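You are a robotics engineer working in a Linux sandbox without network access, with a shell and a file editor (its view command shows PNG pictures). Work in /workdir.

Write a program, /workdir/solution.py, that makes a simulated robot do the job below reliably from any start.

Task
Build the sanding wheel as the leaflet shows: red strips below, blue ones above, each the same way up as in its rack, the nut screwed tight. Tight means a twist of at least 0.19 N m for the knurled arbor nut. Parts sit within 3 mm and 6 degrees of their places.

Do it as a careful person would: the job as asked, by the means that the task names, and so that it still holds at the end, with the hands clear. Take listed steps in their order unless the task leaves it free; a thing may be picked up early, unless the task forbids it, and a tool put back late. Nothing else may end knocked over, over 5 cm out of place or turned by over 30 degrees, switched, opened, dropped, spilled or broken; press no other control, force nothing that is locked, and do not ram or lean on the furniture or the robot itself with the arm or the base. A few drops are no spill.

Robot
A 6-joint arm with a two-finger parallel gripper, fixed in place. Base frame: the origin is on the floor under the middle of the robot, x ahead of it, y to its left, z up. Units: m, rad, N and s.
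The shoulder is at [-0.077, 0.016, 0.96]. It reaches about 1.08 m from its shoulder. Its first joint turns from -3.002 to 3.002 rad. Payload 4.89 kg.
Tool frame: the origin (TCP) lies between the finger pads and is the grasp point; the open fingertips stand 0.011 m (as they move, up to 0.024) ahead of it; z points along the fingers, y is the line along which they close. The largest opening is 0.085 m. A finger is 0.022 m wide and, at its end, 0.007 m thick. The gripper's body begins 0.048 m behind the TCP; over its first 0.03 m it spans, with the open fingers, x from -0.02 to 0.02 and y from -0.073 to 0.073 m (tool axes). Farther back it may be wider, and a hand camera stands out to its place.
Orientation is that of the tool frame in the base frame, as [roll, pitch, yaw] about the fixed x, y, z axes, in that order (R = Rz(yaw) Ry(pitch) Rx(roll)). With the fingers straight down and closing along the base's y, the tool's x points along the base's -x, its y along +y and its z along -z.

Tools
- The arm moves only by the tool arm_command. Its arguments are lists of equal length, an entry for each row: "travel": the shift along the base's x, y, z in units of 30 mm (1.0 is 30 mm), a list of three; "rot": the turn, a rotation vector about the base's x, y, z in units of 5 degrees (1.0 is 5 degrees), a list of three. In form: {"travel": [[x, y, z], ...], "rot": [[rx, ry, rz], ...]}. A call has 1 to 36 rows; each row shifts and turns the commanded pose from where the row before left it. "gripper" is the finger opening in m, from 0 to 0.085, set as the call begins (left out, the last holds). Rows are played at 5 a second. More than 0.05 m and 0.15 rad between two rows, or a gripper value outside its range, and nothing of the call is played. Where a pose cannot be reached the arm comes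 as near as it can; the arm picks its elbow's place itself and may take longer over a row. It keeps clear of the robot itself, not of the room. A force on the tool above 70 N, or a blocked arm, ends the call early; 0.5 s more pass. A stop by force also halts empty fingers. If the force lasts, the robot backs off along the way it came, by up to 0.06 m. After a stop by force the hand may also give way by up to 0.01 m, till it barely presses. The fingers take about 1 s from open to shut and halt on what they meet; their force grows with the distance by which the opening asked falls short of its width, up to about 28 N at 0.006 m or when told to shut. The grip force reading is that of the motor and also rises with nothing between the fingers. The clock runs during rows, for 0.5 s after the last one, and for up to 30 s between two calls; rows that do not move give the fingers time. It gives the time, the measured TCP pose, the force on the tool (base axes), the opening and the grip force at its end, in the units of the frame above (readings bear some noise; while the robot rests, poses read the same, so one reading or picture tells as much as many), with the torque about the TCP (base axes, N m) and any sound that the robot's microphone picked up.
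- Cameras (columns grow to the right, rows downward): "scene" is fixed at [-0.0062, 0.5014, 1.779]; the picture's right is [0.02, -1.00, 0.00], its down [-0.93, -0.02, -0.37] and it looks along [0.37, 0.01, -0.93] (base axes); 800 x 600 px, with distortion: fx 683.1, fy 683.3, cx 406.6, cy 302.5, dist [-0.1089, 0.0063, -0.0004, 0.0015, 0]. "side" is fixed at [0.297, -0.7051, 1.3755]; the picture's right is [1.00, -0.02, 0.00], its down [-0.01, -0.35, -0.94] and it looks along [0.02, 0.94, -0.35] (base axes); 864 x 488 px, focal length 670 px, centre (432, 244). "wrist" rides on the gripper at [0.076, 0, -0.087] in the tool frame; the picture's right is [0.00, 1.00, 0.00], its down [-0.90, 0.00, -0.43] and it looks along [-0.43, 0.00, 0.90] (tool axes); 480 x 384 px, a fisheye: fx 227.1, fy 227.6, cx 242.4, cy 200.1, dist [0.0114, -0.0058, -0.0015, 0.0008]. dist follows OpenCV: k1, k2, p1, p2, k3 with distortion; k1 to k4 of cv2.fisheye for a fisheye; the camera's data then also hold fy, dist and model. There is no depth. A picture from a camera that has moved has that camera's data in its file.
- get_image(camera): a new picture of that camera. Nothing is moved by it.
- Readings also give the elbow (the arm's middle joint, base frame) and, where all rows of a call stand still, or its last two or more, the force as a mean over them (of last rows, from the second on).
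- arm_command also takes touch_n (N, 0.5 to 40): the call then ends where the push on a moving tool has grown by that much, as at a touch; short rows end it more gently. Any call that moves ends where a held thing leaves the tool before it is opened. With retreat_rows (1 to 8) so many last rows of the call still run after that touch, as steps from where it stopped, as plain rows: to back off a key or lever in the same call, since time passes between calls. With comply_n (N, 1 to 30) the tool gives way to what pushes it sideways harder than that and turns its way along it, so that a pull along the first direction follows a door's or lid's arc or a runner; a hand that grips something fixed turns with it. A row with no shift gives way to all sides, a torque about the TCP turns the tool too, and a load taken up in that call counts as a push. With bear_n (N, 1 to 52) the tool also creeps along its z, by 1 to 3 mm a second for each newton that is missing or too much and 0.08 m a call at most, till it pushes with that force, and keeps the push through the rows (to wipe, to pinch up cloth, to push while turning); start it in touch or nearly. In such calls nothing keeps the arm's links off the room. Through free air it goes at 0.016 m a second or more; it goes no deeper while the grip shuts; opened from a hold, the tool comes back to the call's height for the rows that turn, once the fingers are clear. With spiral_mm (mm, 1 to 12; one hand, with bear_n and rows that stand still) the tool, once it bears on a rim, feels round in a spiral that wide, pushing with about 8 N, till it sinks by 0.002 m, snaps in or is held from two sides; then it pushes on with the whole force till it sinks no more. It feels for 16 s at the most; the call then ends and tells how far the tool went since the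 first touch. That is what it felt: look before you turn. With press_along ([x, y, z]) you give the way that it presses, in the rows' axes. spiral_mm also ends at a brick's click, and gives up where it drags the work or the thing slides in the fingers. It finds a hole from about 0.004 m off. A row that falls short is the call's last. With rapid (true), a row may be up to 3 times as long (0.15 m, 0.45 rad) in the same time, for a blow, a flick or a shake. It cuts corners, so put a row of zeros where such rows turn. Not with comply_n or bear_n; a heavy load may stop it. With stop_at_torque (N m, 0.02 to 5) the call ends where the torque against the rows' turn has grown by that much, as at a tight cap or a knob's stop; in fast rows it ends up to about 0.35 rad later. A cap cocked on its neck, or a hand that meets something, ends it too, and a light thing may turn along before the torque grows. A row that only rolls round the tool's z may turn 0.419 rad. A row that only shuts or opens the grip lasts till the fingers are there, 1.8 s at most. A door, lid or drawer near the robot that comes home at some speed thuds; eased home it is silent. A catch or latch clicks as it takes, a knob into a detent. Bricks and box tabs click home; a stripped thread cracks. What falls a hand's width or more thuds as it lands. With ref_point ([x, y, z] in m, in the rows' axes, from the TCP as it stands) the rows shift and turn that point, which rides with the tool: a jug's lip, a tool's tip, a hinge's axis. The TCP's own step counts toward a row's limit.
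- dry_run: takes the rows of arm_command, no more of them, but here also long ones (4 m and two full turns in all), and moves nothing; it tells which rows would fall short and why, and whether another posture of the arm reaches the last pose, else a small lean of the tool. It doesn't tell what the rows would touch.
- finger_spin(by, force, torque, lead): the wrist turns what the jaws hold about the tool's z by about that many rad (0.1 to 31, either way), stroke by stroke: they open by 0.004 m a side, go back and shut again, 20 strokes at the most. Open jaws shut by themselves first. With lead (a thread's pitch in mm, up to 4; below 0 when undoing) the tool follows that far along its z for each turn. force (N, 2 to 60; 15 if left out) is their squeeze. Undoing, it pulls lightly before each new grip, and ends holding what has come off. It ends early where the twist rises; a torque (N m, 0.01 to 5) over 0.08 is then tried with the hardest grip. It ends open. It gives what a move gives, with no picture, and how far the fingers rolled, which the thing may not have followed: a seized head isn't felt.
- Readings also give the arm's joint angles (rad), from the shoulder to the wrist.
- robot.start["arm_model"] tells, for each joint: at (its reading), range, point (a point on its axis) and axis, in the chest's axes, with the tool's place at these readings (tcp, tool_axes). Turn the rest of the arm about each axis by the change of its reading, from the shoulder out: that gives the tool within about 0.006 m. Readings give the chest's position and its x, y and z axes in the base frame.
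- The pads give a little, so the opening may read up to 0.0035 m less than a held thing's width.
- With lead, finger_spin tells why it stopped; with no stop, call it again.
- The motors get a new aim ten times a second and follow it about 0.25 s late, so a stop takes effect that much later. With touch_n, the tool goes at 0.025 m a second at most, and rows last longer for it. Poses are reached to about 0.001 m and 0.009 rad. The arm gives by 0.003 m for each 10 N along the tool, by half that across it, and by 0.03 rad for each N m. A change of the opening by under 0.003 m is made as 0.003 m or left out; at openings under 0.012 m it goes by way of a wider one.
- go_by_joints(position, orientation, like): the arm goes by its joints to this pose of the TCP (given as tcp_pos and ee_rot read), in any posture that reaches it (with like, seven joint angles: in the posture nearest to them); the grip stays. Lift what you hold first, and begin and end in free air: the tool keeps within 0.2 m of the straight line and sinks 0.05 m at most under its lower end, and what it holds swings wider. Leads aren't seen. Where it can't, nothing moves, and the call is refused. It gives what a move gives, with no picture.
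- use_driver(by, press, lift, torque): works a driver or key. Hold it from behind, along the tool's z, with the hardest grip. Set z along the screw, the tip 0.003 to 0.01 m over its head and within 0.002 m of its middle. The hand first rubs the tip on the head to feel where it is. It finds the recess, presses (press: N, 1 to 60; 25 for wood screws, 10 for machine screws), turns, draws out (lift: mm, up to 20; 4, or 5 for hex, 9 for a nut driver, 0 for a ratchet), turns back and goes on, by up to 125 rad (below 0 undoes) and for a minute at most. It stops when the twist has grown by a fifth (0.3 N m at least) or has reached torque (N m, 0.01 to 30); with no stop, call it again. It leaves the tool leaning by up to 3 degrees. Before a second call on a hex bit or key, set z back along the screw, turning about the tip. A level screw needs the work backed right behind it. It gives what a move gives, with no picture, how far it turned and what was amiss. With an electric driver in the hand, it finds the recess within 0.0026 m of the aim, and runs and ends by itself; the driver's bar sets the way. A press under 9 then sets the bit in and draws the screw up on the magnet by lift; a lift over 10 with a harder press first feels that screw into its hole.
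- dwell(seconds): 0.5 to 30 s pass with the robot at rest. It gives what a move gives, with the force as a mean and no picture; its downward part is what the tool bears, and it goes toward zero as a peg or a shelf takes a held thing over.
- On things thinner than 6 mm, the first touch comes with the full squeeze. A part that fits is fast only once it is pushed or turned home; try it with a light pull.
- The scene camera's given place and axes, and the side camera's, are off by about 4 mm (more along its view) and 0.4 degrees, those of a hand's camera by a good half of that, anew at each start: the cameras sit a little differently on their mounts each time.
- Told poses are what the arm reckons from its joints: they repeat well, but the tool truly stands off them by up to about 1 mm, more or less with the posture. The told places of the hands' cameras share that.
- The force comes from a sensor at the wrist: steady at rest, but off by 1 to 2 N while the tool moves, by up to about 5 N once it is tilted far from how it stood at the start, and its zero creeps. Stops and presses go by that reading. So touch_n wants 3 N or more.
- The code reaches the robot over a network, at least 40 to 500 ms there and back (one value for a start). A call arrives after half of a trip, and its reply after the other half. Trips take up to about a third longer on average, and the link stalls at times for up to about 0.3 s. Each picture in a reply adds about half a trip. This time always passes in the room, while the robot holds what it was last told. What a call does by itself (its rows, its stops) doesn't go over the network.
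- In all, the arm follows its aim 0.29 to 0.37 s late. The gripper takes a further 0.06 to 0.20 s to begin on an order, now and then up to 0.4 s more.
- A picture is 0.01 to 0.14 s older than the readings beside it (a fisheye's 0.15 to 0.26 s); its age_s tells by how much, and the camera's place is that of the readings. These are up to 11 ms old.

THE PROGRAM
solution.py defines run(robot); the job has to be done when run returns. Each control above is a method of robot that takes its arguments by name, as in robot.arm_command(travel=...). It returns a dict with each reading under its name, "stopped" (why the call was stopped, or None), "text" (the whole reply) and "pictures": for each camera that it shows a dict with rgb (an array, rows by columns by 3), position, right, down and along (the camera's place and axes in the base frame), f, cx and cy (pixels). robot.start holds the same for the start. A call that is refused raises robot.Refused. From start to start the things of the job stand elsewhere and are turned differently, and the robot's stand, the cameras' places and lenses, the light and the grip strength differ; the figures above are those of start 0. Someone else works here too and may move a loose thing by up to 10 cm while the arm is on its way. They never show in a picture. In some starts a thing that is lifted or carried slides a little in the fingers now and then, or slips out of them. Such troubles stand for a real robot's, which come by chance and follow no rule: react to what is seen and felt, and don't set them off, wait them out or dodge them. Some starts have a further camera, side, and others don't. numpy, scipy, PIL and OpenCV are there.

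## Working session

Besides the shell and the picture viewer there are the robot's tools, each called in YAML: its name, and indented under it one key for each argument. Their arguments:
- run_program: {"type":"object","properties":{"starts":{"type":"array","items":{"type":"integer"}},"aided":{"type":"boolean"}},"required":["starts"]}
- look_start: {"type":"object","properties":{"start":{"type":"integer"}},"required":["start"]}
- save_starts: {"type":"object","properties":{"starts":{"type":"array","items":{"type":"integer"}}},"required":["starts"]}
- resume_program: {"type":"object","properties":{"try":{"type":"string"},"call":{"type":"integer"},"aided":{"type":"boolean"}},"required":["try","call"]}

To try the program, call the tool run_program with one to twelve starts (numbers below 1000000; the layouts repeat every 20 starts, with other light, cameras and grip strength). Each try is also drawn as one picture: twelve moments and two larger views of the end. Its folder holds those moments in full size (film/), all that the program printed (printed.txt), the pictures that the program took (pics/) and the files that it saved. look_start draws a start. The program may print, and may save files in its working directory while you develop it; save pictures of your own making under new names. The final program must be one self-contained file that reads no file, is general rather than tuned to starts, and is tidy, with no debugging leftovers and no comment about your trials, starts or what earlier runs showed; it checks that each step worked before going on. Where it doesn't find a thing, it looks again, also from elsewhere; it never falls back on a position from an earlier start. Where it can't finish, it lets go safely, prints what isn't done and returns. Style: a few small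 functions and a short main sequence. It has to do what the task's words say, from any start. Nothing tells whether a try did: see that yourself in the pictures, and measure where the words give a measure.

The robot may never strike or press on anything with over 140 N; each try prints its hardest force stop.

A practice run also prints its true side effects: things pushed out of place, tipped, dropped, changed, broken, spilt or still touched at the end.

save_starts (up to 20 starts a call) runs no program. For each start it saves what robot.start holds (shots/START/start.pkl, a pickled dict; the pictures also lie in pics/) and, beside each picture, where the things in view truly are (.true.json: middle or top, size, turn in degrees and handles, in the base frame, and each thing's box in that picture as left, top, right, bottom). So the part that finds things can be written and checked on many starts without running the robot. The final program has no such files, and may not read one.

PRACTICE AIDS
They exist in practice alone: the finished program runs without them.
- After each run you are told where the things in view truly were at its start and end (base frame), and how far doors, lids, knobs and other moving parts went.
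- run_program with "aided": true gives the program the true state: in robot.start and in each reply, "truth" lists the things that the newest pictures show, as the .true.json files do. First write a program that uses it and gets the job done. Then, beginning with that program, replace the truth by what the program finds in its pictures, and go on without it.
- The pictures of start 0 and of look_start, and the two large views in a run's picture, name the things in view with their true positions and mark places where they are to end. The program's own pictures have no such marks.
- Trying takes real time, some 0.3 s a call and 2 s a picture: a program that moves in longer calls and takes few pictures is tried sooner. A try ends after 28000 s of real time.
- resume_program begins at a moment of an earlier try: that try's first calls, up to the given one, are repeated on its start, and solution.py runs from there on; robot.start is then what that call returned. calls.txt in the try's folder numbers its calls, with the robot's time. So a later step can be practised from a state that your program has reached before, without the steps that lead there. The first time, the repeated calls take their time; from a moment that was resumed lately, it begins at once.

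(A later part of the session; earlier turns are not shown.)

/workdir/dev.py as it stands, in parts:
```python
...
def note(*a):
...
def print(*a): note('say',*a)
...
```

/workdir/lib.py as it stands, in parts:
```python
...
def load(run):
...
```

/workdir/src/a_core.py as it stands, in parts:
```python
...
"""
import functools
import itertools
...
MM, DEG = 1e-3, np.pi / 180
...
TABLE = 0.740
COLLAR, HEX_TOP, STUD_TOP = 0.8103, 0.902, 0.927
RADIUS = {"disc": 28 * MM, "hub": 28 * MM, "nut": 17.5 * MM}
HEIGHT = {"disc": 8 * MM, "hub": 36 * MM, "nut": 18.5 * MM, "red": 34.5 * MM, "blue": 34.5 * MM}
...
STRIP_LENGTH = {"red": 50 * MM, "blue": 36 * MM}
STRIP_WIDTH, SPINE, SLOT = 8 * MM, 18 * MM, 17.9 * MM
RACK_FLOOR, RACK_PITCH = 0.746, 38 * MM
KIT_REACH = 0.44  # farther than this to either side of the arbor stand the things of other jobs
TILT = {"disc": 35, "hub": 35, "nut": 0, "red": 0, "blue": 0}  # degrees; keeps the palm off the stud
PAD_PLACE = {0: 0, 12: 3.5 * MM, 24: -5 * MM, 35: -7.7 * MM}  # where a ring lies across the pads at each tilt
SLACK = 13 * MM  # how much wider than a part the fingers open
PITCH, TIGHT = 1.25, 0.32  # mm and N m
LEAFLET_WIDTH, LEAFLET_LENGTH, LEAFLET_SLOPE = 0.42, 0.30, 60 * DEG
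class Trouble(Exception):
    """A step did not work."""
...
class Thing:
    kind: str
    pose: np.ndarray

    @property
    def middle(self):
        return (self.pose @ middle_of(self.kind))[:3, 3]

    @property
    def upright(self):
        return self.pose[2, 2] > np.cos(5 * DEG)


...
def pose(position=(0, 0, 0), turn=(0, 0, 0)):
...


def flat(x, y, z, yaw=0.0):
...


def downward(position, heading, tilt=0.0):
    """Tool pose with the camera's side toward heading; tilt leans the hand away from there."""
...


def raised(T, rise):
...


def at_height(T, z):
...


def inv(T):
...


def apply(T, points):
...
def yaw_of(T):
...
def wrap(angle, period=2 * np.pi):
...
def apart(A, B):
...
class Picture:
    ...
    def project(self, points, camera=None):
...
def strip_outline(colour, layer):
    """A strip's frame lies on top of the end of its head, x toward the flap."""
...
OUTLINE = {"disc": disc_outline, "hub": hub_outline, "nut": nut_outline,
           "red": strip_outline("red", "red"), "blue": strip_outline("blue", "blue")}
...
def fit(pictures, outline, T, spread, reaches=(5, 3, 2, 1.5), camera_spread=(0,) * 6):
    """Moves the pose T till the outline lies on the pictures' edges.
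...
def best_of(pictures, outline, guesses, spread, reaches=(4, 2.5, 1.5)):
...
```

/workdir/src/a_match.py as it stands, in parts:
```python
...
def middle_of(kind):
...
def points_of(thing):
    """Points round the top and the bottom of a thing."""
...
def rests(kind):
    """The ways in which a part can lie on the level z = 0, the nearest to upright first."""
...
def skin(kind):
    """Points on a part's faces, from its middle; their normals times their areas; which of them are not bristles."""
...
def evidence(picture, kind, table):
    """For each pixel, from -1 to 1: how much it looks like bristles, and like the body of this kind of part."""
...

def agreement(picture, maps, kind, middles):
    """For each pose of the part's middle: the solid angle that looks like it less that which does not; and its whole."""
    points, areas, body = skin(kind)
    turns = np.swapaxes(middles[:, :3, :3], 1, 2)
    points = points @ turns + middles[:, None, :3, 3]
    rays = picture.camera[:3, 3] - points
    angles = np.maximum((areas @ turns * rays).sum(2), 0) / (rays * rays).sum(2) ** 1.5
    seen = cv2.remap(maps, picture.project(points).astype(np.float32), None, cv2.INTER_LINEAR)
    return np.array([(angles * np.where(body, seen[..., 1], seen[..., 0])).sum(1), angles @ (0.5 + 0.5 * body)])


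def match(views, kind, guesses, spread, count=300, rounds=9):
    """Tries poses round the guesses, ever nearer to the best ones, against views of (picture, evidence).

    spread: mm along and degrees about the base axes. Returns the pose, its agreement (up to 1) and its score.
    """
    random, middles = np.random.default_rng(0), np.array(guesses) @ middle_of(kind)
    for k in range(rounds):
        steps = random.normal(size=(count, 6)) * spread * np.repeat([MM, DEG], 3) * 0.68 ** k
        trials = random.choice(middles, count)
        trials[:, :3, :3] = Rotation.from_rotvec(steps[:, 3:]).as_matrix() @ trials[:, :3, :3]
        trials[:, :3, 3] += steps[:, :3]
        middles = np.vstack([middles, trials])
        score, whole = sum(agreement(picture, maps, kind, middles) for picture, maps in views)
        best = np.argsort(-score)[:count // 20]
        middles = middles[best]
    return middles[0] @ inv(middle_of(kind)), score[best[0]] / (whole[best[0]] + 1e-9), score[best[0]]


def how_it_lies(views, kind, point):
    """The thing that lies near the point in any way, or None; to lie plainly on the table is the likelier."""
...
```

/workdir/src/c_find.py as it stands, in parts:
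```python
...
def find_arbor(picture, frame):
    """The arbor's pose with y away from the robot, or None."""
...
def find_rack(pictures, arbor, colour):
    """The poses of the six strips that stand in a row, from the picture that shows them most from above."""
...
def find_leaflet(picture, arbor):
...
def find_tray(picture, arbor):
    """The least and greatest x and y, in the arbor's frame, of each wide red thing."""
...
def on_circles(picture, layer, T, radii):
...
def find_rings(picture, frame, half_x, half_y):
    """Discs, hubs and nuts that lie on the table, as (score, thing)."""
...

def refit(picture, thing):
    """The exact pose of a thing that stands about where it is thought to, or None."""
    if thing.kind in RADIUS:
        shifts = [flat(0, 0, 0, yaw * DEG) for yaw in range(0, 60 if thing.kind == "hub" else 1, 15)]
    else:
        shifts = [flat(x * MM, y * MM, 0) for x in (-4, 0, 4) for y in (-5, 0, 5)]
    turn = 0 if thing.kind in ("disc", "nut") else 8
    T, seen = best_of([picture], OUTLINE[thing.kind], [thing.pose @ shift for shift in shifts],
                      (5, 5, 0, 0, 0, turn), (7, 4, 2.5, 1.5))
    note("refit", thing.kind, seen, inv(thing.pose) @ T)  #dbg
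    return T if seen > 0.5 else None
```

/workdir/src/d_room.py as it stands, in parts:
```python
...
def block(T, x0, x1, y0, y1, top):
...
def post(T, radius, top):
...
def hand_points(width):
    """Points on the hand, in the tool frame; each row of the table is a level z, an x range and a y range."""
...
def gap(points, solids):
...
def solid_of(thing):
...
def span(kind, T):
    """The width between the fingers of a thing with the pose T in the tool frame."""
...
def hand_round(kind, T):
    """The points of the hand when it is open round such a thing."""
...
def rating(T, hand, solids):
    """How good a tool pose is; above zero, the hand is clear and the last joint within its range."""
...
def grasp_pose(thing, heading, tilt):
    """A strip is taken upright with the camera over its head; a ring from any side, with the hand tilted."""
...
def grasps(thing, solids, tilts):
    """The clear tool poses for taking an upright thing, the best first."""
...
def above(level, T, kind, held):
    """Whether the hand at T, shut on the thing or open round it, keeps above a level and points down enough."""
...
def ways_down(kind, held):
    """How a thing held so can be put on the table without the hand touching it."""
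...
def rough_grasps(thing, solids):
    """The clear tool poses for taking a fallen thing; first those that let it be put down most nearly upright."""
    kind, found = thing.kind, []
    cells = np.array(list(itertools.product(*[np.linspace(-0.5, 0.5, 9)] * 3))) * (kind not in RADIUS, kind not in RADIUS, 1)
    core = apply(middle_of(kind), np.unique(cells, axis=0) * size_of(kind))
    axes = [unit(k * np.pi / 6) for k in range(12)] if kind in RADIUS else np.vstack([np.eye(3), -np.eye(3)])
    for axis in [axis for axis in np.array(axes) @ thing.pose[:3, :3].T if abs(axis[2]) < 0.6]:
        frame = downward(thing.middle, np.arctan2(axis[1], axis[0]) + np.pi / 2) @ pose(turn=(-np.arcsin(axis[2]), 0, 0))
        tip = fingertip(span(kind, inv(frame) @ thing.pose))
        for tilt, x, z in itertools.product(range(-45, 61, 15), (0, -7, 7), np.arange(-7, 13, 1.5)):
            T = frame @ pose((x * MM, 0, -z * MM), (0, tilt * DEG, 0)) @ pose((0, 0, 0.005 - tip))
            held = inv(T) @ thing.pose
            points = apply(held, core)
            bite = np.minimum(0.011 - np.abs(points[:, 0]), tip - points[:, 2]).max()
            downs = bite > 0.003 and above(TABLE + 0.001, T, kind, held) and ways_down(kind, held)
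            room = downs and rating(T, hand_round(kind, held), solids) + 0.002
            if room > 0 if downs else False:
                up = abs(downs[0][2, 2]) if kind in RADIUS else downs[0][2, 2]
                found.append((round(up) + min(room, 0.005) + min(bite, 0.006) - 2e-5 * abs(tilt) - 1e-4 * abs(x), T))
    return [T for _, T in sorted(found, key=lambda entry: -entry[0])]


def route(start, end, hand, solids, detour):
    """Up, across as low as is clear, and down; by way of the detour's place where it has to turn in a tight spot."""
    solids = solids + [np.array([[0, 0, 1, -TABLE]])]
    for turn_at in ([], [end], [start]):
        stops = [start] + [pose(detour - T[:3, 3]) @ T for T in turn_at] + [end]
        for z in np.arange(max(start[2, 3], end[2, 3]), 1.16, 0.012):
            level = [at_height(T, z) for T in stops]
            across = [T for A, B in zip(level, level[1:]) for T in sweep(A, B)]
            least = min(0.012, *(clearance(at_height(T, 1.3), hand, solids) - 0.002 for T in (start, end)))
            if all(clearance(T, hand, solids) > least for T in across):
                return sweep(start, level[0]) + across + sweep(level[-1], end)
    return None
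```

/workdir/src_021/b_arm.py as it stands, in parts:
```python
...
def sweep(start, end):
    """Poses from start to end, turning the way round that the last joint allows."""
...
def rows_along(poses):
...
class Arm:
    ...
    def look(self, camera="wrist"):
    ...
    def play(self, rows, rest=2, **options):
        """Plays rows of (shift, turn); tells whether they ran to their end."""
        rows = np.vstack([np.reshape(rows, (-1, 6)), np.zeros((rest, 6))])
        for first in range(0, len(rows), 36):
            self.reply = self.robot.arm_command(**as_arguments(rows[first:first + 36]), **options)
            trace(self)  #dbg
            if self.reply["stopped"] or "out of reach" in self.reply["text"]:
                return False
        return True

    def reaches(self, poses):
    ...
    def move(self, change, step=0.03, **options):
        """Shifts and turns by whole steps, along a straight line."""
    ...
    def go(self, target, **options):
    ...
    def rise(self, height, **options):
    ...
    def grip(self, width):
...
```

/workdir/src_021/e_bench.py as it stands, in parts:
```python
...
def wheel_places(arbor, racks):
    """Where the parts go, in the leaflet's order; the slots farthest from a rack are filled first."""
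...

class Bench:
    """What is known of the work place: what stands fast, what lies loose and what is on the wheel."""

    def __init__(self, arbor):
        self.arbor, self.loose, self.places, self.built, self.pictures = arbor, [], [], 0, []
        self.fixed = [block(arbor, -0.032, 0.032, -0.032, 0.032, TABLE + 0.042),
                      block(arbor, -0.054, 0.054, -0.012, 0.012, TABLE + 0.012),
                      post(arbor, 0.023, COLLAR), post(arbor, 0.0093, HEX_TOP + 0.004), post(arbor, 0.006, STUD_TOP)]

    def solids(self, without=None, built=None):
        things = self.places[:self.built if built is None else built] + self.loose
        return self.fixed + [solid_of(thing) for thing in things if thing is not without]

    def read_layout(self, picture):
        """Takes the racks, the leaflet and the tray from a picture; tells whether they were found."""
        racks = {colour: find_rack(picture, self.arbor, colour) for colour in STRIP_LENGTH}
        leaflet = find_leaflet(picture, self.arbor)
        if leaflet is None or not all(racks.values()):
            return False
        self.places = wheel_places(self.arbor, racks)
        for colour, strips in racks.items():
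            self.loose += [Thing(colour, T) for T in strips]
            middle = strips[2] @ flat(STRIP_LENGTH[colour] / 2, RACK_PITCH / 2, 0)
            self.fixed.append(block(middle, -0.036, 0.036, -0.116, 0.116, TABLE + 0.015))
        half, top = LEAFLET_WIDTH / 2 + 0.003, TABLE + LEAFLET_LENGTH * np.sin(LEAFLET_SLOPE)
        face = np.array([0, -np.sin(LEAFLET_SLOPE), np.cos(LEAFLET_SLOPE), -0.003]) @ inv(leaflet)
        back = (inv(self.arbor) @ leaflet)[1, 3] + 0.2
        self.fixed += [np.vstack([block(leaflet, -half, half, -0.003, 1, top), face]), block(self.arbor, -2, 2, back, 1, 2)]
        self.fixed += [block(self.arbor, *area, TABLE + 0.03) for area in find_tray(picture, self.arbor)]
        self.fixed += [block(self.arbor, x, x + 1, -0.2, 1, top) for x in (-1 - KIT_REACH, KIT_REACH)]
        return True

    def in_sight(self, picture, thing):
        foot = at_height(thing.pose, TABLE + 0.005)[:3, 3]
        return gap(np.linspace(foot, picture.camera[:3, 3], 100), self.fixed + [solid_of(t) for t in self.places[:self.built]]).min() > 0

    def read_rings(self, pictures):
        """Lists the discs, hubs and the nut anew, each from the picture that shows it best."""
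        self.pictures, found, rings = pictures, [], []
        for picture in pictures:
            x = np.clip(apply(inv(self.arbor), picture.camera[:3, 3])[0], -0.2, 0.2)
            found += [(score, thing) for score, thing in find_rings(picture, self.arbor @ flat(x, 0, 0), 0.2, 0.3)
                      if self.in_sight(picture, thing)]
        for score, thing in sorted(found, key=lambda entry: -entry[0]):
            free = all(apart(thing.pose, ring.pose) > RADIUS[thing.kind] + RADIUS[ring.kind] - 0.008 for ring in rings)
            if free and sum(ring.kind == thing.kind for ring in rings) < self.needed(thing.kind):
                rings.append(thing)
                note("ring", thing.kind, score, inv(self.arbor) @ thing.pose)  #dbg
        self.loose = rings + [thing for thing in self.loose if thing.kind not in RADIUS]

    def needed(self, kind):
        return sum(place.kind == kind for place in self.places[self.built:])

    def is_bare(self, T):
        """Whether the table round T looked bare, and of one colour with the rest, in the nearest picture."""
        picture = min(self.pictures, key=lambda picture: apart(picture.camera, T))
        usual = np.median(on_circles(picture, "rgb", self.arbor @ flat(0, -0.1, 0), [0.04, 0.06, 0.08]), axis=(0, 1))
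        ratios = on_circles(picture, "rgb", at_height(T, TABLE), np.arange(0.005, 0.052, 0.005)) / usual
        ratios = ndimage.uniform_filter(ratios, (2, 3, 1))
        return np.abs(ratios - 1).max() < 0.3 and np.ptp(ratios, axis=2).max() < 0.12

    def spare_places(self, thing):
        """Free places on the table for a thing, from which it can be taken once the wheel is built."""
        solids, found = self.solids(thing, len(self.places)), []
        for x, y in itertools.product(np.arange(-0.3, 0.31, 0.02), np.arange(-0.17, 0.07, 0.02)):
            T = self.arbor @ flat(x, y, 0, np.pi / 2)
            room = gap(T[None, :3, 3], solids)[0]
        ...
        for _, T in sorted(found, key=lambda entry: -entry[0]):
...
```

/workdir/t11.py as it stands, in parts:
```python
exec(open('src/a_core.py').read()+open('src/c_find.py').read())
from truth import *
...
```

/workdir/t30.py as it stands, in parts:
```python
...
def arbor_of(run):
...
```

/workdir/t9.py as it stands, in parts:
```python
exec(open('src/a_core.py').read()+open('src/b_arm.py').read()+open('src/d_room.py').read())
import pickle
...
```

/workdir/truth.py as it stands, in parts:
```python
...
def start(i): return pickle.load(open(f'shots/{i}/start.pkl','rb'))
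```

```bash
cd /workdir && python3 - <<'E'
s=open('src/d_room.py').read()
old=s[s.index("            downs = bite > 0.003"):s.index("    return [T for _, T in sorted(found")]
new='''            for rest in ways_down(kind, held)[:1] if bite > 0.003 and above(TABLE + 0.001, T, kind, held) else []:
                room, lean = rating(T, hand_round(kind, held), solids) + 0.002, max(T[2, 2], (rest @ inv(held))[2, 2])
                up = abs(rest[2, 2]) if kind in RADIUS else rest[2, 2]
                found += [(up + min(room, 0.005) + min(bite, 0.006) - 0.004 * lean - 1e-4 * abs(x), T)] * int(room > 0)
'''
s=s.replace(old,new)
s=s.replace('''                return sweep(start, level[0]) + across + sweep(level[-1], end)
    return None''','''                return sweep(start, level[0]), across + sweep(level[-1], end)
    return None''')
open('src/d_room.py','w').write(s)

s=open('src/b_arm.py').read()
s=s.replace('''            if self.reply["stopped"] or "out of reach"''','''            if self.held and self.width < span(self.held.kind, self.held.pose) - 0.005:
                kind, self.held = self.held.kind, None
                raise Trouble(f"the {kind} part is not in the fingers")
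            if self.reply["stopped"] or "out of reach"''')
s=s.replace('''    @property
    def width(self):''','''    @property
    def carried(self):
        return self.tool @ self.held.pose

    @property
    def width(self):''')
open('src/b_arm.py','w').write(s)

s=open('src/c_find.py').read()
s=s[:s.index('def refit(')]+'''def find_on_arbor(pictures, place):
    """The pose of a ring that is on the arbor, at its place or higher up, or None."""
    heights = np.arange(0, STUD_TOP + HEIGHT[place.kind] - place.pose[2, 3], 0.006)
    guesses = [raised(place.pose, z) @ flat(0, 0, 0, yaw * DEG) for z in heights
               for yaw in range(0, 60 if place.kind == "hub" else 1, 20)]
    T, seen = best_of(pictures, OUTLINE[place.kind], guesses, (1, 1, 4, 0, 0, 8 * (place.kind == "hub")))
    note("on arbor", place.kind, seen, inv(place.pose) @ T)  #dbg
    return T if seen > 0.55 and T[2, 3] > place.pose[2, 3] - 0.004 else None


def refit(view, thing):
    """The exact pose of a thing that lies about where it is thought to, or None."""
    kind, T = thing.kind, thing.pose
    if not thing.upright:
        T, seen, _ = match([view], kind, [T], (2, 2, 0, 0, 0, 2))
    elif kind in RADIUS:
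        T = match([view], kind, [T], (4, 4, 0, 0, 0, 0))[0]
        guesses = [G @ flat(0, 0, 0, yaw * DEG) for G in (thing.pose, T) for yaw in range(0, 60 if kind == "hub" else 1, 15)]
        T, seen = best_of(view[:1], OUTLINE[kind], guesses, (5, 5, 0, 0, 0, 8 * (kind == "hub")), (7, 4, 2.5, 1.5))
    else:
        T, seen, _ = match([view], kind, [T], (5, 5, 0, 0, 0, 0))
        T = fit(view[:1], OUTLINE[kind], T, (2, 2, 0, 0, 0, 1), (3, 2, 1.5))[0]
    note("refit", kind, seen, inv(thing.pose) @ T)  #dbg
    return T if seen > (0.5 if kind in RADIUS and thing.upright else 0.35) else None
'''
open('src/c_find.py','w').write(s)

s=open('src/e_bench.py').read()
s=s[:s.index('class Bench')]+'''class Bench:
    """What is known of the work place: what stands fast, what lies loose and what is on the wheel."""

    def __init__(self, arbor):
        self.arbor, self.places, self.built, self.loose = arbor, [], 0, []
        self.pictures, self.table, self.beyond = [], {}, []
        self.fixed = [block(arbor, -0.032, 0.032, -0.032, 0.032, TABLE + 0.042),
                      block(arbor, -0.054, 0.054, -0.012, 0.012, TABLE + 0.012),
                      post(arbor, 0.023, COLLAR), post(arbor, 0.0093, HEX_TOP + 0.004), post(arbor, 0.006, STUD_TOP)]

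    def solids(self, without=None, built=None):
        things = self.places[:self.built if built is None else built] + self.loose
        return self.fixed + self.beyond + [solid_of(thing) for thing in things if thing is not without]

    def missing(self, kind):
        return sum(place.kind == kind for place in self.places[self.built:]) - sum(t.kind == kind for t in self.loose)

    def read_layout(self):
        """Takes the racks, the leaflet and the tray from the pictures; tells whether they were found."""
        racks = {colour: find_rack(self.pictures, self.arbor, colour) for colour in STRIP_LENGTH}
        leaflet = next((T for T in (find_leaflet(p, self.arbor) for p in self.pictures) if T is not None), None)
        if leaflet is None or not all(racks.values()):
            return False
        self.places = wheel_places(self.arbor, racks)
        for colour, strips in racks.items():
            self.loose += [Thing(colour, T) for T in strips]
            middle = strips[2] @ flat(STRIP_LENGTH[colour] / 2, RACK_PITCH / 2, 0)
            self.fixed.append(block(middle, -0.036, 0.036, -0.116, 0.116, TABLE + 0.015))
        half, top = LEAFLET_WIDTH / 2 + 0.003, TABLE + LEAFLET_LENGTH * np.sin(LEAFLET_SLOPE)
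        face = np.array([0, -np.sin(LEAFLET_SLOPE), np.cos(LEAFLET_SLOPE), -0.003]) @ inv(leaflet)
        back = (inv(self.arbor) @ leaflet)[1, 3] + 0.2
        self.beyond = [np.vstack([block(leaflet, -half, half, -0.003, 1, top), face]), block(self.arbor, -2, 2, back, 1, 2)]
        self.beyond += [block(self.arbor, *area, TABLE + 0.03) for area in find_tray(self.pictures[0], self.arbor)]
        self.beyond += [block(self.arbor, x, x + 1, -0.2, 1, top) for x in (-1 - KIT_REACH, KIT_REACH)]
        self.table = {layer: np.median(self.in_front(self.pictures[0], layer)) for layer in ("log", "yellow")}
        return True

    def in_front(self, picture, layer):
        return on_circles(picture, layer, self.arbor @ flat(0, -0.1, 0), [0.04, 0.06, 0.08])

    def in_sight(self, eye, point):
        solids = self.fixed + self.beyond + [solid_of(place) for place in self.places[:self.built]]
        return gap(np.linspace(point, eye, 100), solids).min() > 0

    def read_wheel(self):
        """Sees whether a missing part that was next has come to sit on the wheel by itself."""
        for place in [place for place in self.places[self.built:][:1] if self.missing(place.kind)]:
            T = find_on_arbor(self.pictures, place) if place.kind in RADIUS else self.find_in_slot(self.pictures, place)
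            if T is not None and T[2, 3] < place.pose[2, 3] + SEATED[place.kind]:
                self.built += 1
            elif T is not None:
                self.loose.append(Thing(place.kind, T))

    def find_in_slot(self, pictures, place):
        """The pose of a strip that is in the slot of this place, right down or part way, or None."""
        views = [(picture, evidence(picture, place.kind, self.table)) for picture in pictures]
        guesses = [raised(place.pose, z * MM) for z in range(0, 33, 4)]
        T, seen, _ = match(views, place.kind, guesses, (1, 1, 2, 0, 0, 2), outside=RADIUS["hub"] - SLOT)
        note("in slot", seen, inv(place.pose) @ T)  #dbg
        return T if seen > 0.3 else None

    def read_rings(self):
        """Lists anew the discs, hubs and the nut that lie flat, each from the picture that shows it best."""
        self.loose, found = [thing for thing in self.loose if thing.kind not in RADIUS and thing.upright], []
        for picture in self.pictures:
            x = np.clip(apply(inv(self.arbor), picture.camera[:3, 3])[0], -0.2, 0.2)
            found += [(score, thing) for score, thing in find_rings(picture, self.arbor @ flat(x, 0, 0), 0.2, 0.3)
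                      if self.in_sight(picture.camera[:3, 3], at_height(thing.pose, TABLE + 0.005)[:3, 3])]
        for score, thing in sorted(found, key=lambda entry: -entry[0]):
            if self.missing(thing.kind) and all(apart(thing.pose, ring.pose) > RADIUS[thing.kind] + RADIUS[ring.kind] - 0.008
                                                for ring in self.loose if ring.kind in RADIUS):
                self.loose.append(thing)
                note("ring", thing.kind, score, inv(self.arbor) @ thing.pose)  #dbg

    def view(self, picture, kind):
        """A picture with its evidence for a part of this kind, the known things being left out of account."""
        maps = evidence(picture, kind, self.table)
        for thing in self.places[:self.built] + self.loose:
            pixels, mask = picture.project(points_of(thing)), np.zeros(maps.shape[:2], np.uint8)
            if pixels.max() > 0:
                cv2.fillConvexPoly(mask, cv2.convexHull(np.int32(pixels[pixels[:, 0] > -999].round())), 1)
                mask = ndimage.binary_dilation(mask, iterations=2)
                maps[mask] = np.maximum(maps[mask], 0) * (thing.kind != kind and {thing.kind, kind} != {"hub", "nut"})
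        return picture, maps

    def clues(self, kind):
        """Points, on or near something that bears, where the pictures agree on what looks like such a part."""
        grid = np.mgrid[-KIT_REACH:KIT_REACH:0.006, -0.22:0.25:0.006, 0.005:0.2:0.01].reshape(3, -1).T
        points = apply(self.arbor, grid)
        points, votes = points[(grid[:, 2] < 0.03) | (gap(points, self.solids()) < 0.025)], 0
        for picture, maps in (self.view(picture, kind) for picture in self.pictures):
            eye = picture.camera[:3, 3]
            behind = eye + (points - eye) * (TABLE - eye[2]) / (points[:, 2:] - eye[2])
            blobs = ndimage.gaussian_filter(np.maximum(maps[..., 1], 0), 3 if kind in STRIP_LENGTH else RADIUS[kind] / 0.004)
            votes += ndimage.map_coordinates(blobs, picture.project(points).T[::-1], order=1) * (gap(behind, self.beyond) > 0)
        for _ in range(4):
            best = np.argmax(votes)
            note("clue", kind, votes[best], apply(inv(self.arbor), points[best]) / MM)  #dbg
            if votes[best] > 0.3:
                yield points[best]
            votes = votes * (np.linalg.norm(points - points[best], axis=1) > 0.045)

    def is_bare(self, T):
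        """Whether the table round T looked bare, and of one colour with the rest, in the nearest picture."""
        picture = min(self.pictures, key=lambda picture: apart(picture.camera, T))
        usual = np.median(self.in_front(picture, "rgb"), axis=(0, 1))
        ratios = ndimage.uniform_filter(on_circles(picture, "rgb", T, np.arange(0.005, 0.052, 0.005)) / usual, (2, 3, 1))
        return np.abs(ratios - 1).max() < 0.3 and np.ptp(ratios, axis=2).max() < 0.12

    def spare_spots(self, near):
        """Free spots on the table, away from the wheel; the roomiest and nearest first."""
        solids, found = self.solids(built=len(self.places)), []
        for x, y in itertools.product(np.arange(-0.3, 0.31, 0.02), np.arange(-0.17, 0.07, 0.02)):
            T = self.arbor @ flat(x, y, 0, np.pi / 2)
            room = gap(T[None, :3, 3], solids)[0]
            if room > 0.04 and np.hypot(x, y) > 0.14 and np.hypot(*T[:2, 3]) > 0.43:
                found.append((min(room, 0.065) - 0.05 * apart(T, near), T))
        return (T for _, T in sorted(found, key=lambda entry: -entry[0]) if self.is_bare(T))
'''
open('src/e_bench.py','w').write(s)

s=open('src/a_core.py').read()
s=s.replace('''PITCH, TIGHT =''','''SEATED = {"disc": 3 * MM, "hub": 3 * MM, "red": 3 * MM, "blue": 3 * MM, "nut": 12 * MM}  # the nut: on its thread
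PITCH, TIGHT =''')
open('src/a_core.py','w').write(s)
s=open('src/a_match.py').read()
s=s.replace('''def agreement(picture, maps, kind, middles):''','''def agreement(picture, maps, faces, middles):''').replace("    points, areas, body = skin(kind)\n","    points, areas, body = faces\n")
s=s.replace('''spread, count=300, rounds=9):''','''spread, outside=-1.0, count=300, rounds=9):''')
s=s.replace('''    spread: mm along and degrees about the base axes. Returns the pose, its agreement (up to 1) and its score.
    """
''','''    spread: mm along and degrees about the base axes; outside: the part is hidden up to this x.
    Returns the pose, its agreement (up to 1) and its score.
    """
    faces = [column[apply(middle_of(kind), skin(kind)[0])[:, 0] > outside] for column in skin(kind)]
''').replace("agreement(picture, maps, kind, middles) for","agreement(picture, maps, faces, middles) for")
open('src/a_match.py','w').write(s)
E
cat > src/f_moves.py <<'E'


# ---------------------------------------------------------------- looking round

def travel(arm, bench, target, **options):
    """Goes to the target on a clear way; tells whether there was one."""
    hand = hand_points(round(max(arm.width, options.get("gripper", 0)), 3))
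    if arm.held:
        hand = np.vstack([hand, points_of(arm.held)])
    way = route(arm.tool, target, hand, bench.solids(), (bench.arbor @ flat(0, -0.05, 0))[:3, 3])
    if way is None or not arm.reaches(way[0] + way[1]):
        note("no way", way is None, inv(bench.arbor) @ target)  #dbg
        return False
    if not (arm.play(rows_along(way[0]), rest=0) and arm.play(rows_along(way[1]), **options)):
        raise Trouble("the arm was stopped on its way")
    return True


def overview(frame, x=0.0, y=0.05, z=0.36):
    return frame @ downward((x, y, z), -np.pi / 2)


def locate_arbor(arm):
    """Finds the arbor with the scene camera, or else with the wrist camera from several places."""
    scene = Picture(arm.robot.start["pictures"]["scene"])
    eye, sight = scene.camera[:3, 3], scene.camera[:3, 2]
    aim = eye + sight * (TABLE - eye[2]) / sight[2]
    frame = flat(*aim, np.arctan2(aim[1], aim[0]) - np.pi / 2)
    guess = find_arbor(scene, frame)
    frame = frame if guess is None else guess
    for x, y in ((0, 0.05), (0.15, 0), (-0.15, 0)):
        arm.play(rows_along(sweep(arm.tool, overview(frame, x, y))), gripper=0.085)
        arbor = find_arbor(arm.look(), frame)
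        if arbor is not None:
            return arbor
    raise Trouble("the arbor was not found")


def measure_arbor(arm, arbor):
    """Views from all round give both the arbor's exact place and how the wrist camera sits on its mount."""
    pictures = []
    for heading, height in ((-90, 0.29), (30, 0.205), (-30, 0.205), (-90, 0.205), (-150, 0.205), (-210, 0.205)):
        if not arm.play(rows_along(sweep(arm.tool, arbor @ downward((0, 0, height), heading * DEG)))):
            raise Trouble("the arm could not go round the arbor")
        pictures.append(arm.look())
    arm.rise(0.1)
    arbor, seen, arm.correction = fit(pictures, arbor_outline, arbor, (5, 5, 0, 0, 0, 3), (8, 5, 3, 2, 1.5, 1.5),
                                      (2, 2, 4, 0.3, 0.3, 0.3))
    note("arbor", seen, arbor, arm.correction)  #dbg
    if seen < 0.6:
        raise Trouble("the arbor could not be measured")
    return arbor


def look_from(arm, bench, spots):
    return [arm.look() for spot in spots if travel(arm, bench, overview(bench.arbor, *spot), gripper=0.085)]


def examine(arm, bench, kind, point):
    """Looks at a point from near by and from several sides; lists the part if it lies there."""
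    (x, y, z), spots = apply(inv(bench.arbor), point), []
    for dx, dy in ((-0.075, 0.05), (0, -0.02), (0.075, 0.05), (0, 0.1)):
        spots += [spot for spot in ((x + dx, y + dy, z + rise) for rise in (0.09, 0.13, 0.17, 0.21))
                  if rating(overview(bench.arbor, *spot), hand_points(0.085), bench.solids()) > 0.009][:1]
    pictures = look_from(arm, bench, spots)
    pictures = [p for p in pictures if bench.in_sight(p.camera[:3, 3], point + (0, 0, 0.015))] or pictures
    thing = pictures and how_it_lies([bench.view(picture, kind) for picture in pictures], kind, point)
    bench.loose += [thing] if thing else []
    return bool(thing)


def survey(arm, bench):
    """Looks the bench over from three places; for what is missing then, from four more and from near by."""
    bench.pictures = []
    for spots in (((0, 0.05), (-0.2, 0.05), (0.2, 0.05)), ((0.27, 0.12), (0.08, 0.14), (-0.1, 0.14), (-0.3, 0.12))):
        bench.pictures += look_from(arm, bench, spots)
        if bench.places or bench.read_layout():
            bench.read_rings()
            bench.read_wheel()
            if not any(map(bench.missing, HEIGHT)):
                return
    if not bench.places:
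        raise Trouble("the racks or the leaflet were not found")
    for kind in filter(bench.missing, HEIGHT):
        for point in bench.clues(kind):
            if examine(arm, bench, kind, point) and not bench.missing(kind):
                break


# ---------------------------------------------------------------- taking and putting down

def take(arm, bench, thing, ways):
    """Grips a loose thing in one of the given ways; tells whether it could be reached."""
    kind = thing.kind
    for grasp in ways[:48:3]:
        if travel(arm, bench, raised(grasp, 0.04), gripper=span(kind, inv(grasp) @ thing.pose) + SLACK):
            break
    else:
        return False
    note("take", kind, inv(bench.arbor) @ thing.pose, inv(bench.arbor) @ grasp, rating(grasp, hand_round(kind, inv(grasp) @ thing.pose), bench.solids(thing)))  #dbg
    picture = arm.look()
    bench.loose.remove(thing)
    found = refit(bench.view(picture, kind), thing)
    if found is None:
        raise Trouble(f"the {kind} part is not where it was")
    grasp = (pose(found[:3, 3] - thing.pose[:3, 3]) if kind in RADIUS else found @ inv(thing.pose)) @ grasp
    arm.go(raised(grasp, 0.04))
    if not arm.go(grasp, step=0.005, touch_n=8):
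        raise Trouble(f"the fingers met something beside the {kind} part")
    arm.grip(0)
    arm.held = Thing(kind, inv(grasp) @ found)
    if abs(arm.width - span(kind, arm.held.pose) + 0.001) > 0.004:
        let_go(arm)
        raise Trouble(f"the fingers did not shut on the {kind} part")
    return True


def see_grip(arm, picture, sliding):
    """Sees how the thing lies between the fingers: across them, or how far down it has slid since."""
    kind, T = arm.held.kind, picture.tool @ arm.held.pose
    spread = ((0.2, 0.2, 3) if sliding else (1.5, 1.5, 0.3)) + (0, 0, 4 * (kind == "hub"))
    T, seen = best_of([picture], OUTLINE[kind], [raised(T, -z * MM) for z in range(0, 13 if sliding else 1, 4)], spread)
    if kind not in RADIUS:
        T, seen, _ = fit([picture], strip_outline(kind, "linear"), T, spread, (1.5, 1.5))
    note("held", kind, seen, inv(arm.held.pose) @ inv(picture.tool) @ T)  #dbg
    if seen > 0.4:
        arm.held.pose = inv(picture.tool) @ T


def by_room(arm, place, count, solids):
    """The place in each of count turns, with the room that the hand has there; the roomiest first."""
    middle, hand = (place @ middle_of(arm.held.kind))[:3, 3], hand_round(arm.held.kind, arm.held.pose)
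    turned = [flat(*middle, 2 * np.pi * k / count) @ pose(-middle) @ place for k in range(count)]
    return sorted(((rating(T @ inv(arm.held.pose), hand, solids), T) for T in turned), key=lambda entry: -entry[0])


def lower(arm, target, force, step=0.005):
    """Lowers the held thing toward its target till it bears; tells how far above the target it ends."""
    arm.rise(target[2, 3] - arm.carried[2, 3] - 0.003, step=step, touch_n=force)
    note("lower", arm.held.kind, inv(target) @ arm.carried)  #dbg
    return arm.carried[2, 3] - target[2, 3]


def let_go(arm, rise=0.03):
    arm.held = None
    arm.grip(min(arm.width + SLACK, 0.085))
    arm.rise(rise, step=0.015)


def put_aside(arm, bench):
    """Puts the held thing on a free spot of the table, as nearly upright as the hand allows."""
    kind, solids = arm.held.kind, bench.solids(built=len(bench.places))
    for rest in ways_down(kind, arm.held.pose) or rests(kind)[:1]:
        for spot in itertools.islice(bench.spare_spots(arm.tool), 20):
            places = [Thing(kind, T) for room, T in by_room(arm, spot @ rest, 24, solids)[:9:2] if room > 0]
            for place in places:
                takeable = not place.upright or grasps(place, solids, [TILT[kind]])
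                if takeable and travel(arm, bench, raised(place.pose, 0.02) @ inv(arm.held.pose)):
                    note("put", kind, inv(bench.arbor) @ place.pose)  #dbg
                    lower(arm, place.pose, 5, step=0.004)
                    let_go(arm)
                    bench.loose.append(place)
                    return
    raise Trouble("there is no free spot on the table")


def move_aside(arm, bench, thing):
    """Moves a thing to a free spot; tells whether it could be reached."""
    solids = bench.solids(thing)
    if not take(arm, bench, thing, thing.upright and grasps(thing, solids, PAD_PLACE) or rough_grasps(thing, solids)):
        return False
    arm.rise(0.02, step=0.01)
    put_aside(arm, bench)
    return True


def fetch(arm, bench, kind):
    """Takes the part of this kind that is nearest to the arbor, having moved what has fallen or would be shut in."""
    for _ in range(10):
        things = sorted(bench.loose, key=lambda thing: (not thing.upright, apart(thing.pose, bench.arbor)))
        wanted = next((thing for thing in things if thing.kind == kind), None)
        if wanted is None:
            raise Trouble(f"no {kind} part was found")
        wheel = bench.fixed + bench.beyond + [solid_of(place) for place in bench.places[:bench.built + 1]]
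        shut_in = [thing for thing in things if thing is not wanted and apart(thing.pose, bench.arbor) < 0.16
                   and thing.upright and not grasps(thing, wheel, [0, TILT[thing.kind]])]
        if any(move_aside(arm, bench, thing) for thing in [t for t in things if not t.upright] + shut_in):
            continue
        if wanted.upright and take(arm, bench, wanted, grasps(wanted, bench.solids(wanted), [TILT[kind]])):
            see_grip(arm, arm.look(), sliding=False)
            arm.rise(0.02, step=0.01)
            return
        if not any(move_aside(arm, bench, thing) for thing in sorted(things, key=lambda t: apart(t.pose, wanted.pose))[:3]):
            break
    raise Trouble(f"the {kind} part cannot be reached")


# ---------------------------------------------------------------- building

def slide_on(arm, bench, place):
    """Puts a disc, a hub or the nut onto the arbor, feeling round for the way down if it bears too soon."""
    kind, hover = place.kind, STUD_TOP + 0.004 + HEIGHT[place.kind] - place.pose[2, 3]
    for _, target in by_room(arm, place.pose, 6 if kind == "hub" else 24, bench.solids())[:4]:
        if travel(arm, bench, raised(target, hover + 0.008) @ inv(arm.held.pose)):
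            break
    else:
        raise Trouble(f"there is no way to the {kind} part's place")
    see_grip(arm, arm.look(), sliding=True)
    arm.go(raised(target, hover) @ inv(arm.held.pose))
    if lower(arm, target, 8, step=0.003 if kind == "nut" else 0.005) > SEATED[kind]:
        arm.play([], bear_n=8, spiral_mm=2, press_along=[0, 0, -1])
        note("spiral", inv(target) @ arm.carried)  #dbg
    if arm.carried[2, 3] > hover + target[2, 3] - 0.012:
        raise Trouble(f"the {kind} part did not go over the stud")
    let_go(arm)
    T = find_on_arbor([arm.look()], place)
    if T is None or T[2, 3] > place.pose[2, 3] + SEATED[kind]:
        raise Trouble(f"the {kind} part did not go down")


def insert(arm, bench, place):
    """Slides a strip down its slot in the hub, feeling round for the slot if it lands on the rim."""
    hub, hover = next(thing for thing in bench.places[bench.built::-1] if thing.kind == "hub"), HEIGHT["hub"] + 0.003
    for _ in range(3):
        if not travel(arm, bench, place.pose @ flat(0.045, 0, hover + 0.005) @ inv(arm.held.pose)):
            raise Trouble("there is no way to the slot")
        picture = arm.look()
        see_grip(arm, picture, sliding=True)
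        T, seen, _ = fit([picture], hub_outline, hub.pose, (1, 1, 0, 0, 0, 4))
        note("hub", seen, inv(hub.pose) @ T)  #dbg
        target = T @ inv(hub.pose) @ place.pose
        arm.go(raised(target, hover) @ inv(arm.held.pose))
        note("aim", inv(target) @ arm.carried)  #dbg
        if not arm.rise(-0.008, step=0.0015, touch_n=6) or lower(arm, target, 8) > SEATED[place.kind]:
            arm.play([], bear_n=7, spiral_mm=2.5)
            note("spiral", inv(target) @ arm.carried)  #dbg
        x, y, z = (inv(target) @ arm.carried)[:3, 3]
        if z < hover - 0.008 and np.hypot(x, y) < 0.005:
            break
        arm.rise(hover + 0.002 - z, step=0.005)
    else:
        raise Trouble(f"a {place.kind} strip did not go into its slot")
    side = (inv(place.pose) @ arm.carried)[1, 3]
    arm.move(np.r_[-side * place.pose[:3, 1] + (0, 0, 0.001), 0, 0, wrap(yaw_of(place.pose) - yaw_of(arm.carried))])
    let_go(arm, 0.04)
    arm.move(np.r_[0.045 * place.pose[:3, 0], 0, 0, 0])
    if bench.find_in_slot([arm.look()], place) is None or z > SEATED[place.kind]:
        raise Trouble(f"a {place.kind} strip is not down in its slot")


def build(arm, bench):
    """Fits the parts in their order; after a mishap it puts down what it holds and looks the bench over again."""
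    mishaps = collections.Counter()
    while bench.built < len(bench.places):
        place = bench.places[bench.built]
        note("STEP", bench.built, place.kind)  #dbg
        try:
            fetch(arm, bench, place.kind)
            (slide_on if place.kind in RADIUS else insert)(arm, bench, place)
            bench.built += 1
        except Trouble as trouble:
            note("TROUBLE", str(trouble))  #dbg
            mishaps[place] += 1
            if mishaps[place] > 5:
                raise
            free_hand(arm, bench)
            survey(arm, bench)


def tighten(arm, bench):
    """Spins the nut down till the twist rises; it then has to sit on the top disc."""
    place, tight = bench.places[-1], False
    ways = grasps(place, bench.solids(place), [0])
    if not any(travel(arm, bench, raised(T, 0.035), gripper=2 * RADIUS["nut"] + SLACK) for T in ways[:12:3]):
        raise Trouble("there is no way to the nut")
    for _ in range(8):
        nut = find_on_arbor([arm.look()], place)
        if nut is None:
            raise Trouble("the nut is not on the stud")
        if tight:
            break
        arm.go(grasp_pose(Thing("nut", at_height(place.pose, max(nut[2, 3], place.pose[2, 3]))), yaw_of(arm.tool), 0),
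               step=0.005, touch_n=8)
        arm.reply = arm.robot.finger_spin(by=31, lead=PITCH, torque=TIGHT)
        note("spin", arm.reply["stopped"], arm.reply["fingers rolled"], inv(place.pose) @ arm.tool)  #dbg
        tight = "torque asked for" in str(arm.reply["stopped"])
        let_go(arm, 0.02)
    if not tight or nut[2, 3] > place.pose[2, 3] + 0.003:
        raise Trouble("the nut is not screwed tight")


def free_hand(arm, bench):
    """Lifts the hand clear; what it holds goes onto a free spot, or else onto what is under it."""
    with contextlib.suppress(Trouble):
        arm.rise(0.04, step=0.01)
        if arm.held:
            put_aside(arm, bench)


def run(robot):
    arm = Arm(robot)
    bench = Bench(measure_arbor(arm, locate_arbor(arm)))
    survey(arm, bench)
    try:
        build(arm, bench)
        tighten(arm, bench)
        note("DONE")  #dbg
    except Trouble as trouble:
        note("FAILED", str(trouble))  #dbg
        free_hand(arm, bench)
    pictures = look_from(arm, bench, ((-0.15, 0.05), (0, -0.1), (0.15, 0.05)))
    for place in bench.places[:bench.built]:
        if place.kind not in RADIUS:
            bench.find_in_slot(pictures, place)
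E
sed -i 's/^import functools/import collections\nimport contextlib\nimport functools/' src/a_core.py && ./build.sh && cat > t32.py <<'E'
import time
exec(open('t30.py').read().split("if __name__")[0])
def bench_of(run,L):
    b=Bench(arbor_of(run)); b.pictures=[L[8],L[9],L[10]]; b.read_layout(); return b
if __name__=='__main__':
  for run in ['020_start0','021_start1','021_start17']:
    L=load(run); b=bench_of(run,L); N=open(f'runs/{run}/notes.txt').read().split('\n')
    steps=[(int(l.split()[1][1:]),int(l.split()[3])) for l in N if ' STEP ' in l]
    out=[]; note=lambda *a: out.append('%s %.2f z%.1f'%(a[0][:3],a[-2],a[-1][2,3]/MM))
    for n,i in steps[1:]:
        pl=b.places[i-1]
        if pl.kind in RADIUS: find_on_arbor([L[n]],pl)
        else: b.find_in_slot([L[n]],pl)
    print(run,' | '.join(out))
E
python3 t32.py; grep -h " spin " runs/020_start0/notes.txt runs/021_*/notes.txt | cut -c1-220 | head
```

```text
1274 solution.py
020_start0 on  0.71 z-1.1 | on  0.75 z-0.7 | in  0.26 z6.8 | in  -1.00 z-11.8 | in  -0.96 z-12.2 | in  -0.92 z-11.5 | in  -0.97 z-10.2 | in  0.19 z35.9 | on  0.89 z-0.9 | on  0.83 z-0.6 | in  -0.13 z-6.2 | in  -0.20 z-7.0 | in  -0.13 z-8.4 | in  -0.17 z-9.7 | in  -0.15 z-9.9 | in  -0.01 z-10.8 | on  1.00 z-1.2
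021_start1 on  0.76 z0.2 | on  0.71 z-0.4 | in  0.87 z-3.1 | in  0.84 z-3.1 | in  0.83 z-2.4 | in  0.79 z-2.4 | in  0.82 z-1.2 | in  0.77 z-3.9 | on  0.89 z-0.7 | on  0.82 z-0.4 | in  0.75 z-4.9 | in  0.74 z-2.7 | in  0.76 z-3.1 | in  0.78 z-4.0 | in  0.78 z-1.2 | in  0.81 z-3.1
021_start17 on  0.74 z-0.6 | on  0.75 z-0.4 | in  0.86 z-1.2 | in  0.81 z-2.2 | in  0.83 z0.4 | in  0.79 z-2.0 | in  0.84 z-3.2 | in  0.76 z-1.6 | on  0.91 z-0.8 | on  0.81 z0.1 | in  0.65 z1.4 | in  0.56 z-1.8 | in  0.80 z1.1 | in  0.66 z2.6 | in  0.74 z6.9 | in  0.76 z2.2 | on  0.98 z-0.9
  721 p89 spin None 18.500 0.840 [-0.1 -0.0 4.4 | 0.0 0.0 0.0] [0.8 -0.2 12.6 | 179.7 0.9 105.4]
  791 p90 spin None 15.708 0.900 [0.1 -0.0 0.8 | 0.0 0.0 0.0] [0.6 -0.1 10.3 | 179.2 -0.4 105.2]
  858 p91 spin the twist at the wrist rose to the torque asked for 3.159 0.735 [-0.2 0.1 -0.8 | 0.0 0.0 0.0] [0.9 -0.6 8.7 | 179.6 -0.4 -94.6]
  703 p96 spin None 18.326 0.940 [0.2 0.7 5.8 | 0.0 0.0 0.0] [1.3 0.0 12.0 | 179.5 0.6 102.1]
  771 p97 spin None 15.708 0.860 [-0.1 0.2 1.8 | 0.0 0.0 0.0] [0.9 0.3 10.6 | 179.1 0.3 102.1]
  837 p98 spin the twist at the wrist rose to the torque asked for 3.543 0.760 [-0.3 -0.3 0.8 | 0.0 0.0 0.0] [1.3 -0.7 9.2 | 179.8 -0.3 -108.1]
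```

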